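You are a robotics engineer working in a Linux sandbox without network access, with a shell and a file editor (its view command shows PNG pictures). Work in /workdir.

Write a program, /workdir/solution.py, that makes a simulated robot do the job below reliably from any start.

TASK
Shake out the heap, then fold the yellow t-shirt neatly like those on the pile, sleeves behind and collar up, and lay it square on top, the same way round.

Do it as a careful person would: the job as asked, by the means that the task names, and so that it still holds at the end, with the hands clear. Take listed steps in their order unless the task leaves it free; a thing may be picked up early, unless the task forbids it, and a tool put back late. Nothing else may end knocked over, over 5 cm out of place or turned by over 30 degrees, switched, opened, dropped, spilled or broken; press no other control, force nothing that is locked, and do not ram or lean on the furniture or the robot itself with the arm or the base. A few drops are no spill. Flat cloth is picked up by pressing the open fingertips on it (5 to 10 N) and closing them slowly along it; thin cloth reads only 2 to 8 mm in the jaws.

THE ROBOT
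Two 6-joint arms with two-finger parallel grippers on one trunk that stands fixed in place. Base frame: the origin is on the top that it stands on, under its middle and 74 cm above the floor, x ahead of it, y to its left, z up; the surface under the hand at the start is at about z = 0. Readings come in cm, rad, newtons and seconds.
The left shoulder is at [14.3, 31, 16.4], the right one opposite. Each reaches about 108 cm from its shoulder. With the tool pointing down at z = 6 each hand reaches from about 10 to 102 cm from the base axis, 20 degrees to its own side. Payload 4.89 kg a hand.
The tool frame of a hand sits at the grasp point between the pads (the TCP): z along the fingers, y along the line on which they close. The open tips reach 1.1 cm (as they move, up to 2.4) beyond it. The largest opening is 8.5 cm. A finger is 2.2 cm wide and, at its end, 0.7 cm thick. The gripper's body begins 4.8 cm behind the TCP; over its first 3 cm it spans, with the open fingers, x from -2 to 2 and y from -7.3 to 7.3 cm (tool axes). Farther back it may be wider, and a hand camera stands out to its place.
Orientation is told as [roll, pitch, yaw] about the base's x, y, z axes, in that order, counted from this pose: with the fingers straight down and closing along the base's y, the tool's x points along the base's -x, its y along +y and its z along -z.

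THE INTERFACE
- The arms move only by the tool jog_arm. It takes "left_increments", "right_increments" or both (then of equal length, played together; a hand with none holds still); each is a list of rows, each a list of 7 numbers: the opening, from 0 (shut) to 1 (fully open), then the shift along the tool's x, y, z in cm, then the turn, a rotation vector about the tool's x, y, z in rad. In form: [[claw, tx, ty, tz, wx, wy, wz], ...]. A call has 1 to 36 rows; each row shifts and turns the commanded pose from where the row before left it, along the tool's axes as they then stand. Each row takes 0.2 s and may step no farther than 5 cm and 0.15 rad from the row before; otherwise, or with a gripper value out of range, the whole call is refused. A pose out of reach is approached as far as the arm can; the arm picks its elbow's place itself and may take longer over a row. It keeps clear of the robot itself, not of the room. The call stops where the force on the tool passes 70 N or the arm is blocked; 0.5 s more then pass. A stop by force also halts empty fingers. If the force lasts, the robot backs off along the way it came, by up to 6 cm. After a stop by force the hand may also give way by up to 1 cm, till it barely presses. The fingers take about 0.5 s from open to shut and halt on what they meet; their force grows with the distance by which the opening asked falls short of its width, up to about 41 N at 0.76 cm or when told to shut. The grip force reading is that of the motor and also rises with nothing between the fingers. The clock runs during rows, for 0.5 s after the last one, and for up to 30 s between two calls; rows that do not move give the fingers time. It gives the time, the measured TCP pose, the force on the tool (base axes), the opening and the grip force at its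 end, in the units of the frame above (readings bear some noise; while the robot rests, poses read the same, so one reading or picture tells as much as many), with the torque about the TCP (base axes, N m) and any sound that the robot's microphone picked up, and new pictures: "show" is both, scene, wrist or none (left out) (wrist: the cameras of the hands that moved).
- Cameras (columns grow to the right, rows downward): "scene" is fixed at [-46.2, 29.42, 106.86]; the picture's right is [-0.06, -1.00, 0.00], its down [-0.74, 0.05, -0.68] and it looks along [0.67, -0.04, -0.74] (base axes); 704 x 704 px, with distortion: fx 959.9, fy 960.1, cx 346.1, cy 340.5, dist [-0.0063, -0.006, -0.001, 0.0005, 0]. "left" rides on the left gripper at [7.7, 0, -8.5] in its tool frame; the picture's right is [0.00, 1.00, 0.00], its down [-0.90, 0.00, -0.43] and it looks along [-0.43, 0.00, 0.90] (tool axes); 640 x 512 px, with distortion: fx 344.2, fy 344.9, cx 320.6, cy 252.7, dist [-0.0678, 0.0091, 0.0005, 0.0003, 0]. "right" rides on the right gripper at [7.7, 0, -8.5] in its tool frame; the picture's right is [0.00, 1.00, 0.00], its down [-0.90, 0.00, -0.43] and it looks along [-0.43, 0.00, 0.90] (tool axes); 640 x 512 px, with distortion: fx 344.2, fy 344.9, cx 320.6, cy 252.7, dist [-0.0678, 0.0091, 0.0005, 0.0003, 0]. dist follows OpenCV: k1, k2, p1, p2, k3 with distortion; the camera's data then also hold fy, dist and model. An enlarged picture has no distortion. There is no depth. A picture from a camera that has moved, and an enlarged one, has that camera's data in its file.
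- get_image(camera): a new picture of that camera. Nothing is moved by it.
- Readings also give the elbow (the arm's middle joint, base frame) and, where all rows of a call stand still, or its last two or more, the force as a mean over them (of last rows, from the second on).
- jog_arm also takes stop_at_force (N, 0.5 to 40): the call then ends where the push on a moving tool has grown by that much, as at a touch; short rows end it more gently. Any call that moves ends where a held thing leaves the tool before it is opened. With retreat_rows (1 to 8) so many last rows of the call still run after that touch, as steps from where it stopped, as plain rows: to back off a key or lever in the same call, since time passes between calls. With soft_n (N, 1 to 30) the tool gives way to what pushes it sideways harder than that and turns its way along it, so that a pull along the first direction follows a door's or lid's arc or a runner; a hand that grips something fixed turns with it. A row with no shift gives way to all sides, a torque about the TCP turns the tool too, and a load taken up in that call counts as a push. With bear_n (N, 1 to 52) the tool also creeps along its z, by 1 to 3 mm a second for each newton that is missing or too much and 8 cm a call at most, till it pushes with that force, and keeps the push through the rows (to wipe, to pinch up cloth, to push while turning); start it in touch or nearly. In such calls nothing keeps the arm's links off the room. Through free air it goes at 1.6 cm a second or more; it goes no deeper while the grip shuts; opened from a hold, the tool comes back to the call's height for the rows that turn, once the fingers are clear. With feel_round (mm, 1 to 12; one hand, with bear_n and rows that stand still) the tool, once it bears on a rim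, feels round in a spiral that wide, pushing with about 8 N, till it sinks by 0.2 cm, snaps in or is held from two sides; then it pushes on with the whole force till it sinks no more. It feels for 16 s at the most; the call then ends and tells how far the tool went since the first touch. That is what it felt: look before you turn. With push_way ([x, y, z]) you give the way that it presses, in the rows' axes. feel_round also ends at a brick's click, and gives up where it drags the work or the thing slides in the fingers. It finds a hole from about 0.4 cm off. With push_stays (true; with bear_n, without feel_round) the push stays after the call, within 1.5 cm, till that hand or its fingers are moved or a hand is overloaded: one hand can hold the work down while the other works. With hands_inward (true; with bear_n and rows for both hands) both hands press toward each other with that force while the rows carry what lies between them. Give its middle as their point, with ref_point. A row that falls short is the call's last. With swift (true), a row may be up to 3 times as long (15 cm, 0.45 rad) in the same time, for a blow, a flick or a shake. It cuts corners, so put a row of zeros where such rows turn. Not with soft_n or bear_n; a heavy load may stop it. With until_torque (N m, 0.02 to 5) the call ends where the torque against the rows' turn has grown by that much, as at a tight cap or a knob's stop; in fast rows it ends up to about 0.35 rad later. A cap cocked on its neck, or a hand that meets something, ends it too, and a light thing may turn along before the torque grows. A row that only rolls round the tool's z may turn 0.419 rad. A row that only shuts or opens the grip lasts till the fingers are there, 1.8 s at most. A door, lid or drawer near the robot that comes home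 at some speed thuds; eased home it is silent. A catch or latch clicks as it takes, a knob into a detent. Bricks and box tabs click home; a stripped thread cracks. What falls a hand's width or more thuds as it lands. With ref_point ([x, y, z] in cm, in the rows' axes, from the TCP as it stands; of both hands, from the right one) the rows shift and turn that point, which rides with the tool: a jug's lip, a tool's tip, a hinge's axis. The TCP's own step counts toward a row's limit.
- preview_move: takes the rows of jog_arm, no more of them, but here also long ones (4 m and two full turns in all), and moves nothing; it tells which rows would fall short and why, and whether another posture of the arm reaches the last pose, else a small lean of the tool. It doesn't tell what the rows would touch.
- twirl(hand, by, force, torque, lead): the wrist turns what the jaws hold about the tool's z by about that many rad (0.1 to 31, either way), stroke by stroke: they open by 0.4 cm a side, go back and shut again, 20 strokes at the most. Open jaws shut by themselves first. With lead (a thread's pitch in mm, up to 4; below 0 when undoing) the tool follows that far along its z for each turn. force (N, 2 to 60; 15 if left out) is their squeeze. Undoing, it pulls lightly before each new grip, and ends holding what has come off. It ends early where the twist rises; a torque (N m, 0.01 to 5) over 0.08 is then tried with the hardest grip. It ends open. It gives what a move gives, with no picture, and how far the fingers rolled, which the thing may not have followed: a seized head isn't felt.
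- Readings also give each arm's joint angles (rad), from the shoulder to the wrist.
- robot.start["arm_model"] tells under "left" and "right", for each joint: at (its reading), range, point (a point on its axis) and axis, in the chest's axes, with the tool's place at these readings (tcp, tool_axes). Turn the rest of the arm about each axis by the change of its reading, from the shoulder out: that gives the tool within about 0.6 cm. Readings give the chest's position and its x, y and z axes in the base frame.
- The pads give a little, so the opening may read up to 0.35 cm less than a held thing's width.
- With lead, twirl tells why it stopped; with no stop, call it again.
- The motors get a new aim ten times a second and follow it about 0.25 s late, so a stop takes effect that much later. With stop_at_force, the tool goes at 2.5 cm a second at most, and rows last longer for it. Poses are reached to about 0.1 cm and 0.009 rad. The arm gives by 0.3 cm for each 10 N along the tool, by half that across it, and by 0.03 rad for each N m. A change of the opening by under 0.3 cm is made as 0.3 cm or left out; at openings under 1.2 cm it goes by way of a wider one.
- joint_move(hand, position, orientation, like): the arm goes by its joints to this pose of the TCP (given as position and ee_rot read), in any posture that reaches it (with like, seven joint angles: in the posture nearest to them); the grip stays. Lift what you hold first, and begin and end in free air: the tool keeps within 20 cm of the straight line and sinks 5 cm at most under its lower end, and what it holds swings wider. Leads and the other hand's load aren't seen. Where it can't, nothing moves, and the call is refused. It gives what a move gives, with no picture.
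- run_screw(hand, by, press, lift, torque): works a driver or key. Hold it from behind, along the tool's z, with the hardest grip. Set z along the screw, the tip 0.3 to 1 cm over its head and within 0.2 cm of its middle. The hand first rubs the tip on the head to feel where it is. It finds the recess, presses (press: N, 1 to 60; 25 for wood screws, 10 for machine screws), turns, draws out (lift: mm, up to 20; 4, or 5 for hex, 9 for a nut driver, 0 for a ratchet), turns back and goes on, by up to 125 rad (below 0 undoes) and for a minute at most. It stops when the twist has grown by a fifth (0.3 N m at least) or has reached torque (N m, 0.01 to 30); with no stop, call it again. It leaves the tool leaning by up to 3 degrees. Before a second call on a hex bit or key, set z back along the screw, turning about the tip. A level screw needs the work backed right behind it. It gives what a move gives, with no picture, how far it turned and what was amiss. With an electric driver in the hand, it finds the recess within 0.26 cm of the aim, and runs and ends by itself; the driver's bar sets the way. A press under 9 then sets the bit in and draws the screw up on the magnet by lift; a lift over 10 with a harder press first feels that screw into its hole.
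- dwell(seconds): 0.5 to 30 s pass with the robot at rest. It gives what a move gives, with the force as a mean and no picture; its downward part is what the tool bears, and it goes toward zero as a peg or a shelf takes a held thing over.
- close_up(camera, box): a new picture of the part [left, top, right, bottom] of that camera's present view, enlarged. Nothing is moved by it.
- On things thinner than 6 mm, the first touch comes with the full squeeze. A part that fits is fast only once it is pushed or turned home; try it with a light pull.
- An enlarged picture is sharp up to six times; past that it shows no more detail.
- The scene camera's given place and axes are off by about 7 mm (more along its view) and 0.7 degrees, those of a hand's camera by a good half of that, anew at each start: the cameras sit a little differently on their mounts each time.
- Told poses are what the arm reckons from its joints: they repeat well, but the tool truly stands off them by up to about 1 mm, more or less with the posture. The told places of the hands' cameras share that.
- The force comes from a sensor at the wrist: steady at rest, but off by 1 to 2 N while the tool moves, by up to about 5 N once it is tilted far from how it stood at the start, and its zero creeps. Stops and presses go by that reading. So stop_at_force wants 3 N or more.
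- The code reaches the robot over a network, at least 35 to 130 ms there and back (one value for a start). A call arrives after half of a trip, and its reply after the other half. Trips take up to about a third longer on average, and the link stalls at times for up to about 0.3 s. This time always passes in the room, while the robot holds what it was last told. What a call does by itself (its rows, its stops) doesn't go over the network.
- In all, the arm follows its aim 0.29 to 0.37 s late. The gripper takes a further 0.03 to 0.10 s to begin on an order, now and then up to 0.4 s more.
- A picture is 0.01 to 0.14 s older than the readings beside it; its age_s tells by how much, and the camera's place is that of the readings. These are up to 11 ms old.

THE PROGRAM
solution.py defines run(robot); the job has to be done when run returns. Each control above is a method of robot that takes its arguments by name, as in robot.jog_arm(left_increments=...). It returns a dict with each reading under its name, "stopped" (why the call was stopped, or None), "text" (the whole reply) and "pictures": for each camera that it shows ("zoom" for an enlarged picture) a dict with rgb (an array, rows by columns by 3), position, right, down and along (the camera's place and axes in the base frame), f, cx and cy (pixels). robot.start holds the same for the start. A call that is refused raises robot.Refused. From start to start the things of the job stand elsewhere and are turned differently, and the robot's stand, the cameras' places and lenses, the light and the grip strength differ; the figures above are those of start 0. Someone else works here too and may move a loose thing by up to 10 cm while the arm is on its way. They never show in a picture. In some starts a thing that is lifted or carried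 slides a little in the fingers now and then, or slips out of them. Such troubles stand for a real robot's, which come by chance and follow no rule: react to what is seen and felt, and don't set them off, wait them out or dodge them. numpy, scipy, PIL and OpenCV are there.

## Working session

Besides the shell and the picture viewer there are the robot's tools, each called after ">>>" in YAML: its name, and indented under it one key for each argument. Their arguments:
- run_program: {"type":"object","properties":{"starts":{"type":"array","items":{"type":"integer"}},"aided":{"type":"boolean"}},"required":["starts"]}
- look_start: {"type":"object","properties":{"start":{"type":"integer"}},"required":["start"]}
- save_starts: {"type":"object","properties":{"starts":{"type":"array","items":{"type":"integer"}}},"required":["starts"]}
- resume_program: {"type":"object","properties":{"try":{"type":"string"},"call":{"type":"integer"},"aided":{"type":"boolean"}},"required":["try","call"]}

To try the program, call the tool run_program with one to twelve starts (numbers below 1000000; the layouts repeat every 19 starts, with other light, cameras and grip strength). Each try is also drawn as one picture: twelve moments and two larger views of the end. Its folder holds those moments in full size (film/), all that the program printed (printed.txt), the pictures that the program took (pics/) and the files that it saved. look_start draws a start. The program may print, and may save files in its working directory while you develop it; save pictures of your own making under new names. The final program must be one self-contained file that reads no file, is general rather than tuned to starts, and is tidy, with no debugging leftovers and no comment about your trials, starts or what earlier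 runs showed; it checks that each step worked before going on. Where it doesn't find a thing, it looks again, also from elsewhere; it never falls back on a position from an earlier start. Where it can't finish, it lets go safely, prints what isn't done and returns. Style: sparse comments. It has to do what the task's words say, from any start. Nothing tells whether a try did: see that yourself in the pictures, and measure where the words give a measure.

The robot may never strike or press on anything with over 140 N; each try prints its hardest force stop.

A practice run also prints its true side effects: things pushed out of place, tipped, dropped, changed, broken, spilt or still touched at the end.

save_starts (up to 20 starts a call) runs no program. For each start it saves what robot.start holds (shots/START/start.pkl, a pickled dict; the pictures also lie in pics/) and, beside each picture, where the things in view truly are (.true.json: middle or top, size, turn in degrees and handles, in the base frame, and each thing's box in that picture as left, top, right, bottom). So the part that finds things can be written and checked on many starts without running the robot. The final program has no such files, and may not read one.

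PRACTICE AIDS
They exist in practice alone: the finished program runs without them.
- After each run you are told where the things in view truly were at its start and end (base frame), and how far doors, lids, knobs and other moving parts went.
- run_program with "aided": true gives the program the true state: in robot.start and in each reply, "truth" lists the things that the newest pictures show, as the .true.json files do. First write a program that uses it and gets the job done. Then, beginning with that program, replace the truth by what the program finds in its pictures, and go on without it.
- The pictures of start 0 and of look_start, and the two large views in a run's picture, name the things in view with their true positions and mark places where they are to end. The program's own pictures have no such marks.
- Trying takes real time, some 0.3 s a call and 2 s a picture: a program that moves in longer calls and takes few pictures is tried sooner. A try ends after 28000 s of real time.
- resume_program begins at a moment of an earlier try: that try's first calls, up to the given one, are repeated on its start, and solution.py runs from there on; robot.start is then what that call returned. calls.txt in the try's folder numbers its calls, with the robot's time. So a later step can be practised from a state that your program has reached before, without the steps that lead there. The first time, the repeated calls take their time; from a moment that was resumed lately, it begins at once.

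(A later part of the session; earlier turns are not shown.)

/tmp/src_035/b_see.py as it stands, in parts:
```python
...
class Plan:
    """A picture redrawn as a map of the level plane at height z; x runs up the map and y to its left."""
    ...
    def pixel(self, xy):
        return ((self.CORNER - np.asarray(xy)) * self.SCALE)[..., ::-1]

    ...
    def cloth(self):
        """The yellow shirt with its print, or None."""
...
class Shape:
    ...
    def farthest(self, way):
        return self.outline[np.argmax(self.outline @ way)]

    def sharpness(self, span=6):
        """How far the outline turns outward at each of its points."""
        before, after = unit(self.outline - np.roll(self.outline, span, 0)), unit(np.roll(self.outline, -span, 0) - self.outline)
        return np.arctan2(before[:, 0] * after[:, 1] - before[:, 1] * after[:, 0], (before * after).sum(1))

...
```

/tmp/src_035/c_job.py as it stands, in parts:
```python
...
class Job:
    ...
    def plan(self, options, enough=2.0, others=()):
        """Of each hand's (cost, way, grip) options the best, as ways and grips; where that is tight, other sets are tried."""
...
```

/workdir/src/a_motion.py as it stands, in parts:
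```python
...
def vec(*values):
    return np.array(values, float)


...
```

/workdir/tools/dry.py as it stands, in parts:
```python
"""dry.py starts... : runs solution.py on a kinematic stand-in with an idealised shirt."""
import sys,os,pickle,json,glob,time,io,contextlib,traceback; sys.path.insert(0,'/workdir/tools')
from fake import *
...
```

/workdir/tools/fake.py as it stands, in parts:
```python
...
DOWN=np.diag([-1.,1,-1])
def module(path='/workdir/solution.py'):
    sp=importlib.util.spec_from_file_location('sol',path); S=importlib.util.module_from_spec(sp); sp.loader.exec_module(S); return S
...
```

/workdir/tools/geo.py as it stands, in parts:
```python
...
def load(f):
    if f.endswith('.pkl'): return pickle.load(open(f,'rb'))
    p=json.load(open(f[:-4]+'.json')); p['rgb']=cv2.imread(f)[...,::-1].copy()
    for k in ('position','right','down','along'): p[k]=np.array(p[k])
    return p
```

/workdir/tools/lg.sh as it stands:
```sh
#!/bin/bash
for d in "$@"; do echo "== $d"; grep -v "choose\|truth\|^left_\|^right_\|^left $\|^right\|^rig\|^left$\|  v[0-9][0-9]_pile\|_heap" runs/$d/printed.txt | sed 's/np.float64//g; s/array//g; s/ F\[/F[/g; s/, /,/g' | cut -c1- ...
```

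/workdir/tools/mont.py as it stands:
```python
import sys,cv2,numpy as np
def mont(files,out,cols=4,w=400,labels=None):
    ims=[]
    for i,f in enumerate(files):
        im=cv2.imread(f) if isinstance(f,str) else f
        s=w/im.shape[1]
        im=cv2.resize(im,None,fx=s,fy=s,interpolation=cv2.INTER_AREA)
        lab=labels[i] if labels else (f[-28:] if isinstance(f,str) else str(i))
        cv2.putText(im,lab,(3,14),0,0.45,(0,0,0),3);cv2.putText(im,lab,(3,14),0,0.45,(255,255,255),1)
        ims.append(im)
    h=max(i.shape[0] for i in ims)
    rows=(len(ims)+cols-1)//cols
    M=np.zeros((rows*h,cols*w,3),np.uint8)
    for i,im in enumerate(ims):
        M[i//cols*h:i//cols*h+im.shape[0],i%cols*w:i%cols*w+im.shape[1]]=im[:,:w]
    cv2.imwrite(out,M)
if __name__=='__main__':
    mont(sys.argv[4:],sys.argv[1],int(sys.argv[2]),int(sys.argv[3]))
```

View /workdir/view/looks.png

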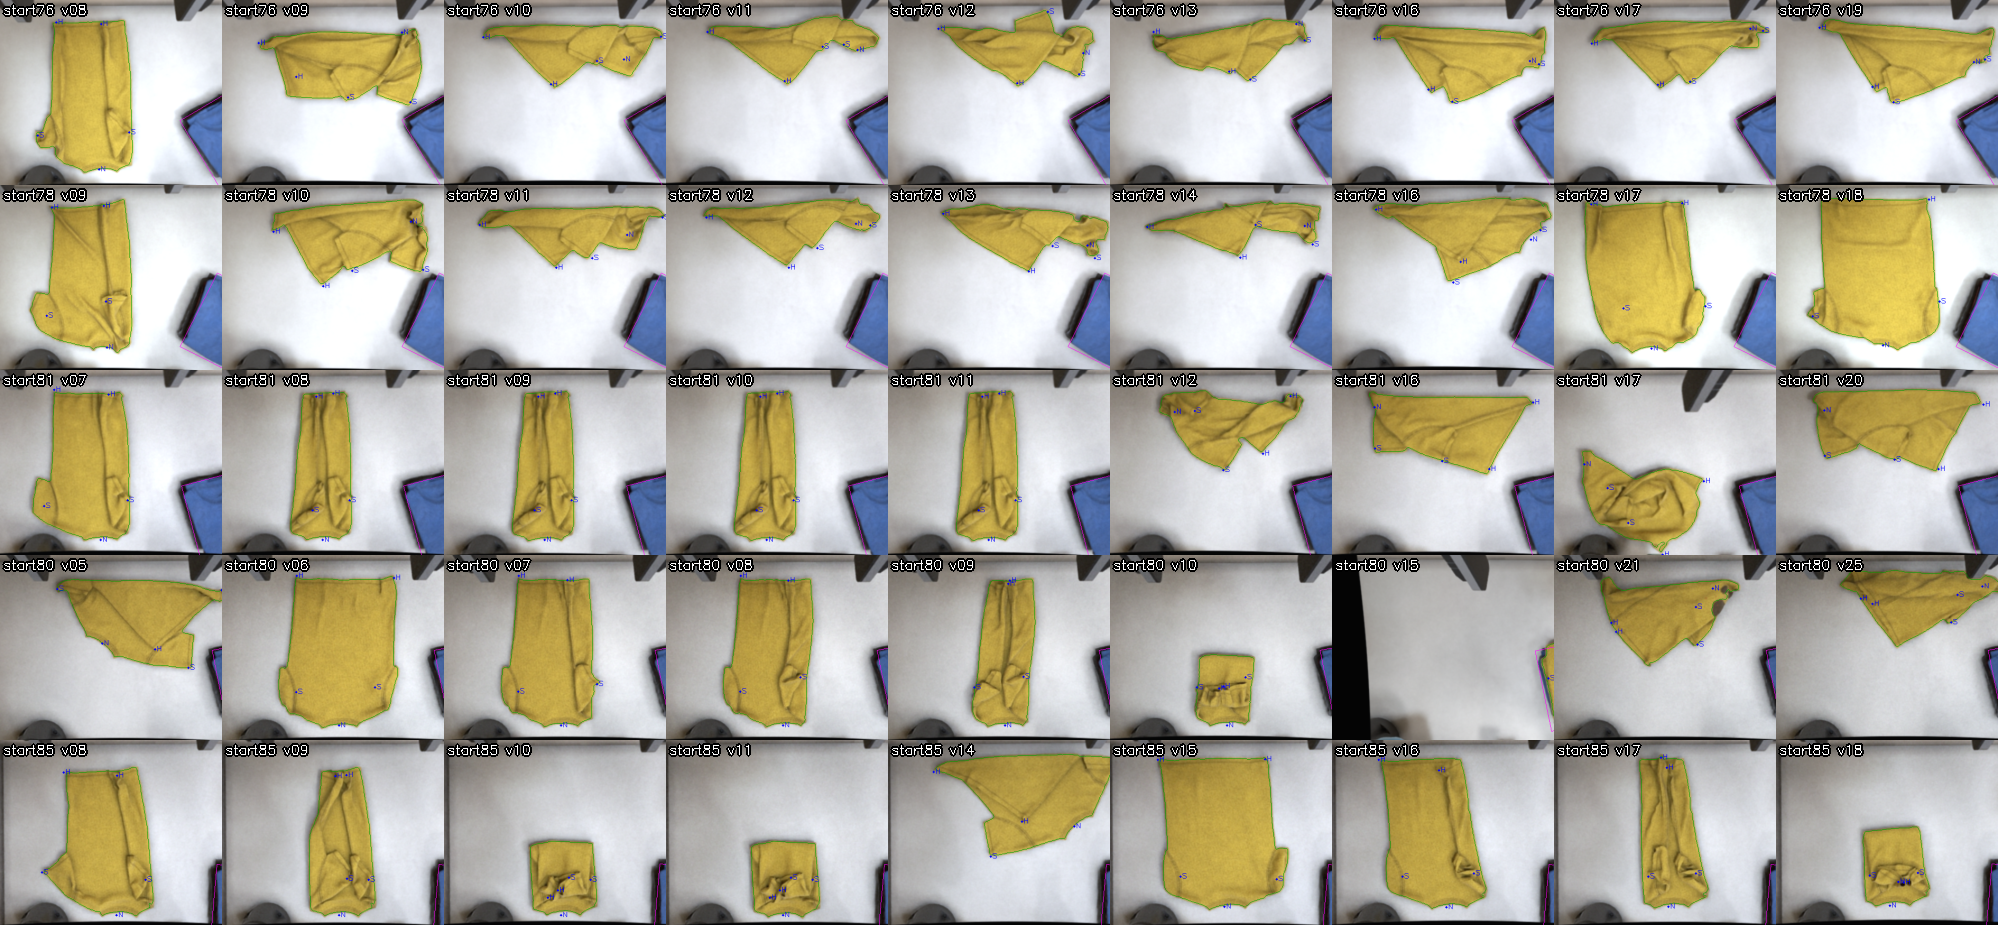

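```bash
cd /workdir; sed -i "s|def module(path='/workdir/solution.py'):|def module(path=os.environ.get('SOL','/workdir/solution.py')):|" tools/fake.py; (SOL=/tmp/solution_035.py python tools/dry.py 0 1 5 7 9 12 14 > /tmp/o1.txt 2>&1 &); python tools/dry.py 0 1 5 7 9 12 14 > /tmp/o2.txt 2>&1; sleep 5; f(){ grep "=====\|^    left\|^    right\|land\|wedge\|place" $1 | sed 's/array//g'; }; diff <(f /tmp/o1.txt) <(f /tmp/o2.txt) -y -W 200 | cut -c1-200
```

```text
===== 0													===== 0
    left [22.2  4.8] [0. 0. 4.] [0. 0. 4.]							   |	    left [24.4  4.8] [0. 0. 4.] [0. 0. 4.]
    right [56.1  7.7] [ -0. -21.   4.] [-37. -17.  16.]							    right [56.1  7.7] [ -0. -21.   4.] [-37. -17.  16.]
    left [27.4 42.8] [ 0. 15. -4.] [36. 12.  5.]						   |	    left [27.4 42.8] [ 0. 15. 16.] [33.  1. 21.]
    right [55.9 40.1] [  0. -21.  36.] [ 35. -40.  18.]						   |	    right [55.9 40.1] [  0. -21.  16.] [ 38. -28.  -0.]
    left [56.3 30.3] [-24. -25.  11.]									    left [56.3 30.3] [-24. -25.  11.]
    right [56.3 17.8] [ 24. -25. -11.]									    right [56.3 17.8] [ 24. -25. -11.]
    land [([-10.,  15.,  -3.]), ([ 27., -13.,  -7.])]							    land [([-10.,  15.,  -3.]), ([ 27., -13.,  -7.])]
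    wedge [([-33., -10., -84.]), ([ 33., -10.,  83.])]							    wedge [([-33., -10., -84.]), ([ 33., -10.,  83.])]
    place [([ -7., -17., -58.]), ([  0.,   0., 121.])]						   |	    place [([-12., -13., -58.]), ([  0.,   0., 121.])]
===== 1													===== 1
    left [22.1  1.2] [0. 0. 4.] [0. 0. 4.]								    left [22.1  1.2] [0. 0. 4.] [0. 0. 4.]
    right [56.1  4. ] [  0. -21.   4.] [-37. -17.  16.]							    right [56.1  4. ] [  0. -21.   4.] [-37. -17.  16.]
    left [24.9 39.2] [ 0. 15. -4.] [36. 12.  5.]							    left [24.9 39.2] [ 0. 15. -4.] [36. 12.  5.]
    right [55.9 36.5] [  0. -21.  16.] [ 38. -28.  -0.]							    right [55.9 36.5] [  0. -21.  16.] [ 38. -28.  -0.]
    left [56.3 26.6] [-24. -25.  11.]									    left [56.3 26.6] [-24. -25.  11.]
    right [56.3 14.1] [ 24. -25. -11.]									    right [56.3 14.1] [ 24. -25. -11.]
    land [([-12.,  29.,  -6.]), ([ 10., -15.,  -3.])]						   |	    land [([-10.,  15.,  -3.]), ([ 10., -15.,  -3.])]
    wedge [([-33., -10., -84.]), ([ 33., -10.,  84.])]							    wedge [([-33., -10., -84.]), ([ 33., -10.,  84.])]
    place [([  1., -18., -82.]), ([ 31.,  18., 103.])]						   |	    place [([  7., -17., -83.]), ([11., 14., 99.])]
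===== 5													===== 5
    left [24.4  4.8] [0. 0. 4.] [0. 0. 4.]								    left [24.4  4.8] [0. 0. 4.] [0. 0. 4.]
    right [56.1  7.7] [  0. -21.  24.] [-33.  -6.  32.]						   |	    right [56.1  7.7] [ -0. -21.   4.] [-37. -17.  16.]
    left [27.4 42.8] [ 0. 15. -4.] [36. 12.  5.]						   |	    left [27.4 42.8] [ 0. 15. 16.] [33.  1. 21.]
    right [55.9 40.1] [  0. -21.  36.] [ 35. -40.  18.]						   |	    right [55.9 40.1] [  0. -21.  16.] [ 38. -28.  -0.]
    left [56.3 30.3] [-24. -25.  11.]									    left [56.3 30.3] [-24. -25.  11.]
    right [56.3 17.8] [ 24. -25. -11.]									    right [56.3 17.8] [ 24. -25. -11.]
    land [([-10.,  15.,  -3.]), ([ 27., -13.,  -7.])]							    land [([-10.,  15.,  -3.]), ([ 27., -13.,  -7.])]
    wedge [([-33., -10., -84.]), ([ 33., -10.,  83.])]							    wedge [([-33., -10., -84.]), ([ 33., -10.,  83.])]
    place [([ -1., -18., -75.]), ([  0.,   0., 104.])]						   |	    place [([  0.,   0., -76.]), ([ 17.,  -4., 104.])]
===== 7													===== 7
    left [24.4 -0.7] [0. 0. 4.] [0. 0. 4.]								    left [24.4 -0.7] [0. 0. 4.] [0. 0. 4.]
    right [56.1  2.2] [  0. -21.  24.] [-33.  -6.  32.]							    right [56.1  2.2] [  0. -21.  24.] [-33.  -6.  32.]
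    left [24.9 37.3] [-0. 15. -4.] [36. 12.  5.]							    left [24.9 37.3] [-0. 15. -4.] [36. 12.  5.]
    right [55.9 34.6] [  0. -21.  16.] [ 38. -28.  -0.]							    right [55.9 34.6] [  0. -21.  16.] [ 38. -28.  -0.]
    left [56.3 24.8] [-24. -25.  11.]									    left [56.3 24.8] [-24. -25.  11.]
    right [56.3 12.3] [ 24. -25. -11.]									    right [56.3 12.3] [ 24. -25. -11.]
    land [([-12.,  29.,  -6.]), ([ 10., -15.,  -3.])]						   |	    land [([-10.,  15.,  -3.]), ([ 10., -15.,  -3.])]
    wedge [([-33., -10., -84.]), ([ 33., -10.,  83.])]							    wedge [([-33., -10., -84.]), ([ 33., -10.,  83.])]
    place [([-12., -13., -97.]), ([-31.,  18.,  77.])]						   |	    place [([-38., -35., -86.]), ([ 1., 35., 82.])]
===== 9													===== 9
    left [24.4 -0.7] [0. 0. 4.] [0. 0. 4.]								    left [24.4 -0.7] [0. 0. 4.] [0. 0. 4.]
    right [56.1  2.2] [  0. -21.  24.] [-33.  -6.  32.]							    right [56.1  2.2] [  0. -21.  24.] [-33.  -6.  32.]
    left [24.9 37.3] [-0. 15. -4.] [36. 12.  5.]							    left [24.9 37.3] [-0. 15. -4.] [36. 12.  5.]
    right [55.9 34.6] [  0. -21.  16.] [ 38. -28.  -0.]							    right [55.9 34.6] [  0. -21.  16.] [ 38. -28.  -0.]
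    left [56.3 24.8] [-24. -25.  11.]									    left [56.3 24.8] [-24. -25.  11.]
    right [56.3 12.3] [ 24. -25. -11.]									    right [56.3 12.3] [ 24. -25. -11.]
    land [([-12.,  29.,  -6.]), ([ 10., -15.,  -3.])]						   |	    land [([-10.,  15.,  -3.]), ([ 10., -15.,  -3.])]
    wedge [([-33., -10., -84.]), ([ 33., -10.,  83.])]							    wedge [([-33., -10., -84.]), ([ 33., -10.,  83.])]
    place [([-47., -19., -87.]), ([-5., 17., 84.])]						   |	    place [([-26., -24., -89.]), ([-5., 17., 84.])]
===== 12												===== 12
    left [24.4 -0.7] [0. 0. 4.] [0. 0. 4.]								    left [24.4 -0.7] [0. 0. 4.] [0. 0. 4.]
    right [56.1  2.2] [  0. -21.  24.] [-33.  -6.  32.]							    right [56.1  2.2] [  0. -21.  24.] [-33.  -6.  32.]
    left [24.9 37.3] [-0. 15. -4.] [36. 12.  5.]							    left [24.9 37.3] [-0. 15. -4.] [36. 12.  5.]
    right [55.9 34.6] [  0. -21.  16.] [ 38. -28.  -0.]							    right [55.9 34.6] [  0. -21.  16.] [ 38. -28.  -0.]
    left [56.3 24.8] [-24. -25.  11.]									    left [56.3 24.8] [-24. -25.  11.]
    right [56.3 12.3] [ 24. -25. -11.]									    right [56.3 12.3] [ 24. -25. -11.]
    land [([-12.,  29.,  -6.]), ([ 10., -15.,  -3.])]						   |	    land [([-10.,  15.,  -3.]), ([ 10., -15.,  -3.])]
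    wedge [([-33., -10., -84.]), ([ 33., -10.,  83.])]							    wedge [([-33., -10., -84.]), ([ 33., -10.,  83.])]
    place [([  0.,   0., -59.]), ([ 35.,   5., 123.])]						   |	    place [([-12., -13., -58.]), ([ 18.,   3., 121.])]
===== 14												===== 14
    left [24.4 -0.7] [0. 0. 4.] [0. 0. 4.]								    left [24.4 -0.7] [0. 0. 4.] [0. 0. 4.]
    right [56.1  2.2] [  0. -21.  24.] [-33.  -6.  32.]							    right [56.1  2.2] [  0. -21.  24.] [-33.  -6.  32.]
    left [24.9 37.3] [-0. 15. -4.] [36. 12.  5.]							    left [24.9 37.3] [-0. 15. -4.] [36. 12.  5.]
    right [55.9 34.6] [  0. -21.  16.] [ 38. -28.  -0.]							    right [55.9 34.6] [  0. -21.  16.] [ 38. -28.  -0.]
    left [56.3 24.8] [-24. -25.  11.]									    left [56.3 24.8] [-24. -25.  11.]
    right [56.3 12.3] [ 24. -25. -11.]									    right [56.3 12.3] [ 24. -25. -11.]
    land [([-12.,  29.,  -6.]), ([ 10., -15.,  -3.])]						   |	    land [([-10.,  15.,  -3.]), ([ 10., -15.,  -3.])]
    wedge [([-33., -10., -84.]), ([ 33., -10.,  83.])]							    wedge [([-33., -10., -84.]), ([ 33., -10.,  83.])]
    place [([-47., -20., -87.]), ([-5., 17., 83.])]						   |	    place [([-16., -32., -91.]), ([-5., 17., 83.])]
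```

```bash
cd /workdir; grep -h "length\|pairs" runs/035_start{77,79,82,84,86,87}/printed.txt | cut -c1-120 | tr '\n' ';'; echo; W=140 tools/lg.sh 035_start82 | sed -n 8,32p; cat > /tmp/cuff.py <<'E'
import sys,glob,pickle,re; sys.path.insert(0,'/workdir/tools')
from fake import *
from mont import mont
import cv2
from scipy import ndimage
S=module()
L=[('76',(8,9,10,11,12,13,16,17,19)),('78',(8,9,10,11,12,13,14,16,17)),('81',(7,8,12,16,17,20)),('80',(21,25)),('85',(11,))]
ims=[];labs=[]
for r,vs in L:
  for v in vs:
    f=f'/workdir/runs/035_start{r}/v{v:02d}_look'; pic=pickle.load(open(f+'.pkl','rb')); sh=S.Plan(pic,0.6,pic['walls']).cloth()
    o=sh.outline
    across=np.ptp(o[:,1])>40
    laid=np.array([sh.farthest(S.vec(.6,1)),sh.farthest(S.vec(.6,-1))]) if across else np.zeros((2,2))
    busy=ndimage.uniform_filter1d(np.abs(sh.sharpness(10)),121,mode='wrap')
    free=np.linalg.norm(o[:,None]-laid,axis=2).min(1)>9
    merit=5*busy+4*free+1.5*np.minimum(sh.sharpness(10),1.3)
    peaks=np.flatnonzero(merit==ndimage.maximum_filter1d(merit,33,mode='wrap')); peaks=peaks[np.argsort(-merit[peaks])][:3]
    im=cv2.imread(f+'.png')
    for k,i in enumerate(peaks):
        u=(sh.plan.pixel(o[i])-(160,30)).astype(int); cv2.circle(im,tuple(u.tolist()),12-4*k,(0,0,255),3-k); cv2.putText(im,'%.1f'%merit[i],tuple((u+(10,22)).tolist()),0,.6,(0,0,200),2)
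    ims.append(im[10:360,20:440]); labs.append(f'{r} {v}')
mont(ims,'/workdir/view/cuff.png',7,280,labs)
E
python /tmp/cuff.py
```

```text
    pairs [];    length 25.4;    length 48.6;    pairs [];    pairs [];    length 27.2;    length 48.5;    pairs [];    length 28.0;    length 44.5;    length 43.6;    length 46.2;    pairs [([[25.9, 43.5], [46.8, 1.2]], np.float64(47.1)), ([[49.9, 34.0], [15.0, 8.0]], np.float64(43.5)), ([[15.9, 30;    pairs [];    length 27.0;    length 48.3;    pairs [];    length 26.8;    length 47.7;    pairs [];    length 27.0;    length 47.3;
[371|43] pinched l[45.4,11.6,2.6]F[-0.8,0.1,7.7] w0.48 r[37.9,-22.0,37.9]F[0.2,0.7,-0.6] w4.28
    length 28.0
[511|53] laid l[47.0,36.9,3.6]F[-0.6,-1.3,0.2] w0.48 r[37.9,-22.0,37.9]F[0.6,0.5,-0.5] w4.28
  v04_line area 659
[805|61] pinched l[47.1,36.9,3.5]F[-0.4,-0.8,0.6] w0.48 r[42.2,-7.3,3.1]F[1.5,0.4,7.8] w0.68
    length 44.5
[1349|73] laid l[32.0,31.9,58.0]F[-0.7,0.2,-0.4] w4.28 r[51.9,-23.9,3.5]F[-0.1,0.4,1.9] w0.48
  v05_line area 693
[2023|85] pinched l[37.0,17.0,2.6]F[-1.2,-1.7,7.9] w0.52 r[51.9,-23.9,3.4]F[0.2,-0.1,2.6] w0.48
    length 43.6
[2321|96] laid l[47.0,36.8,3.3]F[-0.5,-1.4,0.7] w0.56 r[38.0,-21.7,38.0]F[0.5,0.7,0.0] w4.24
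  v06_line area 651
[2773|109] pinched l[47.0,36.8,3.4]F[-0.9,-1.1,0.6] w0.56 r[39.5,-8.7,2.9]F[-0.7,1.4,8.1] w0.84
    length 46.2
stopped: stopped in row 9 (right hand): the force on the tool changed by as much as was asked; the commanded pose now lies on the row's line
[2923|116] taut l[44.0,35.2,49.9]F[-0.5,-3.3,-1.2] w0.44 r[44.0,-17.6,49.9]F[0.3,2.6,-0.9] w0.72
[3000|122] across l[53.6,38.5,3.5]F[-0.9,-2.2,-1.7] w0.44 r[53.7,-13.3,3.6]F[-0.2,2.2,0.6] w0.68
  v07_look area 813
    neck fits [0.34,0.69,0.21]
[3167|140] pinched l[49.9,30.2,2.8]F[-1.2,-2.0,8.8] w0.52 r[38.8,6.8,2.8]F[1.9,-0.1,7.2] w0.28
[3281|149] carried l[19.0,34.4,3.6]F[0.9,-2.4,2.1] w0.24 r[19.1,8.5,3.5]F[1.3,0.4,-0.1] w0.24
  v08_look area 1013
    neck fits [1.46,0.62,0.97]
    pairs [([[25.9,43.5],[46.8,1.2]],(47.1)),([[49.9,34.0],[15.0,8.0]],(43.5)),([[15.9,30.4],[46.8,1.2]],(42.5))]
[3380|162] pinched l[25.3,41.9,2.7]F[1.8,-3.2,8.8] w0.44 r[45.1,3.1,2.7]F[1.0,-0.1,7.5] w0.4
```

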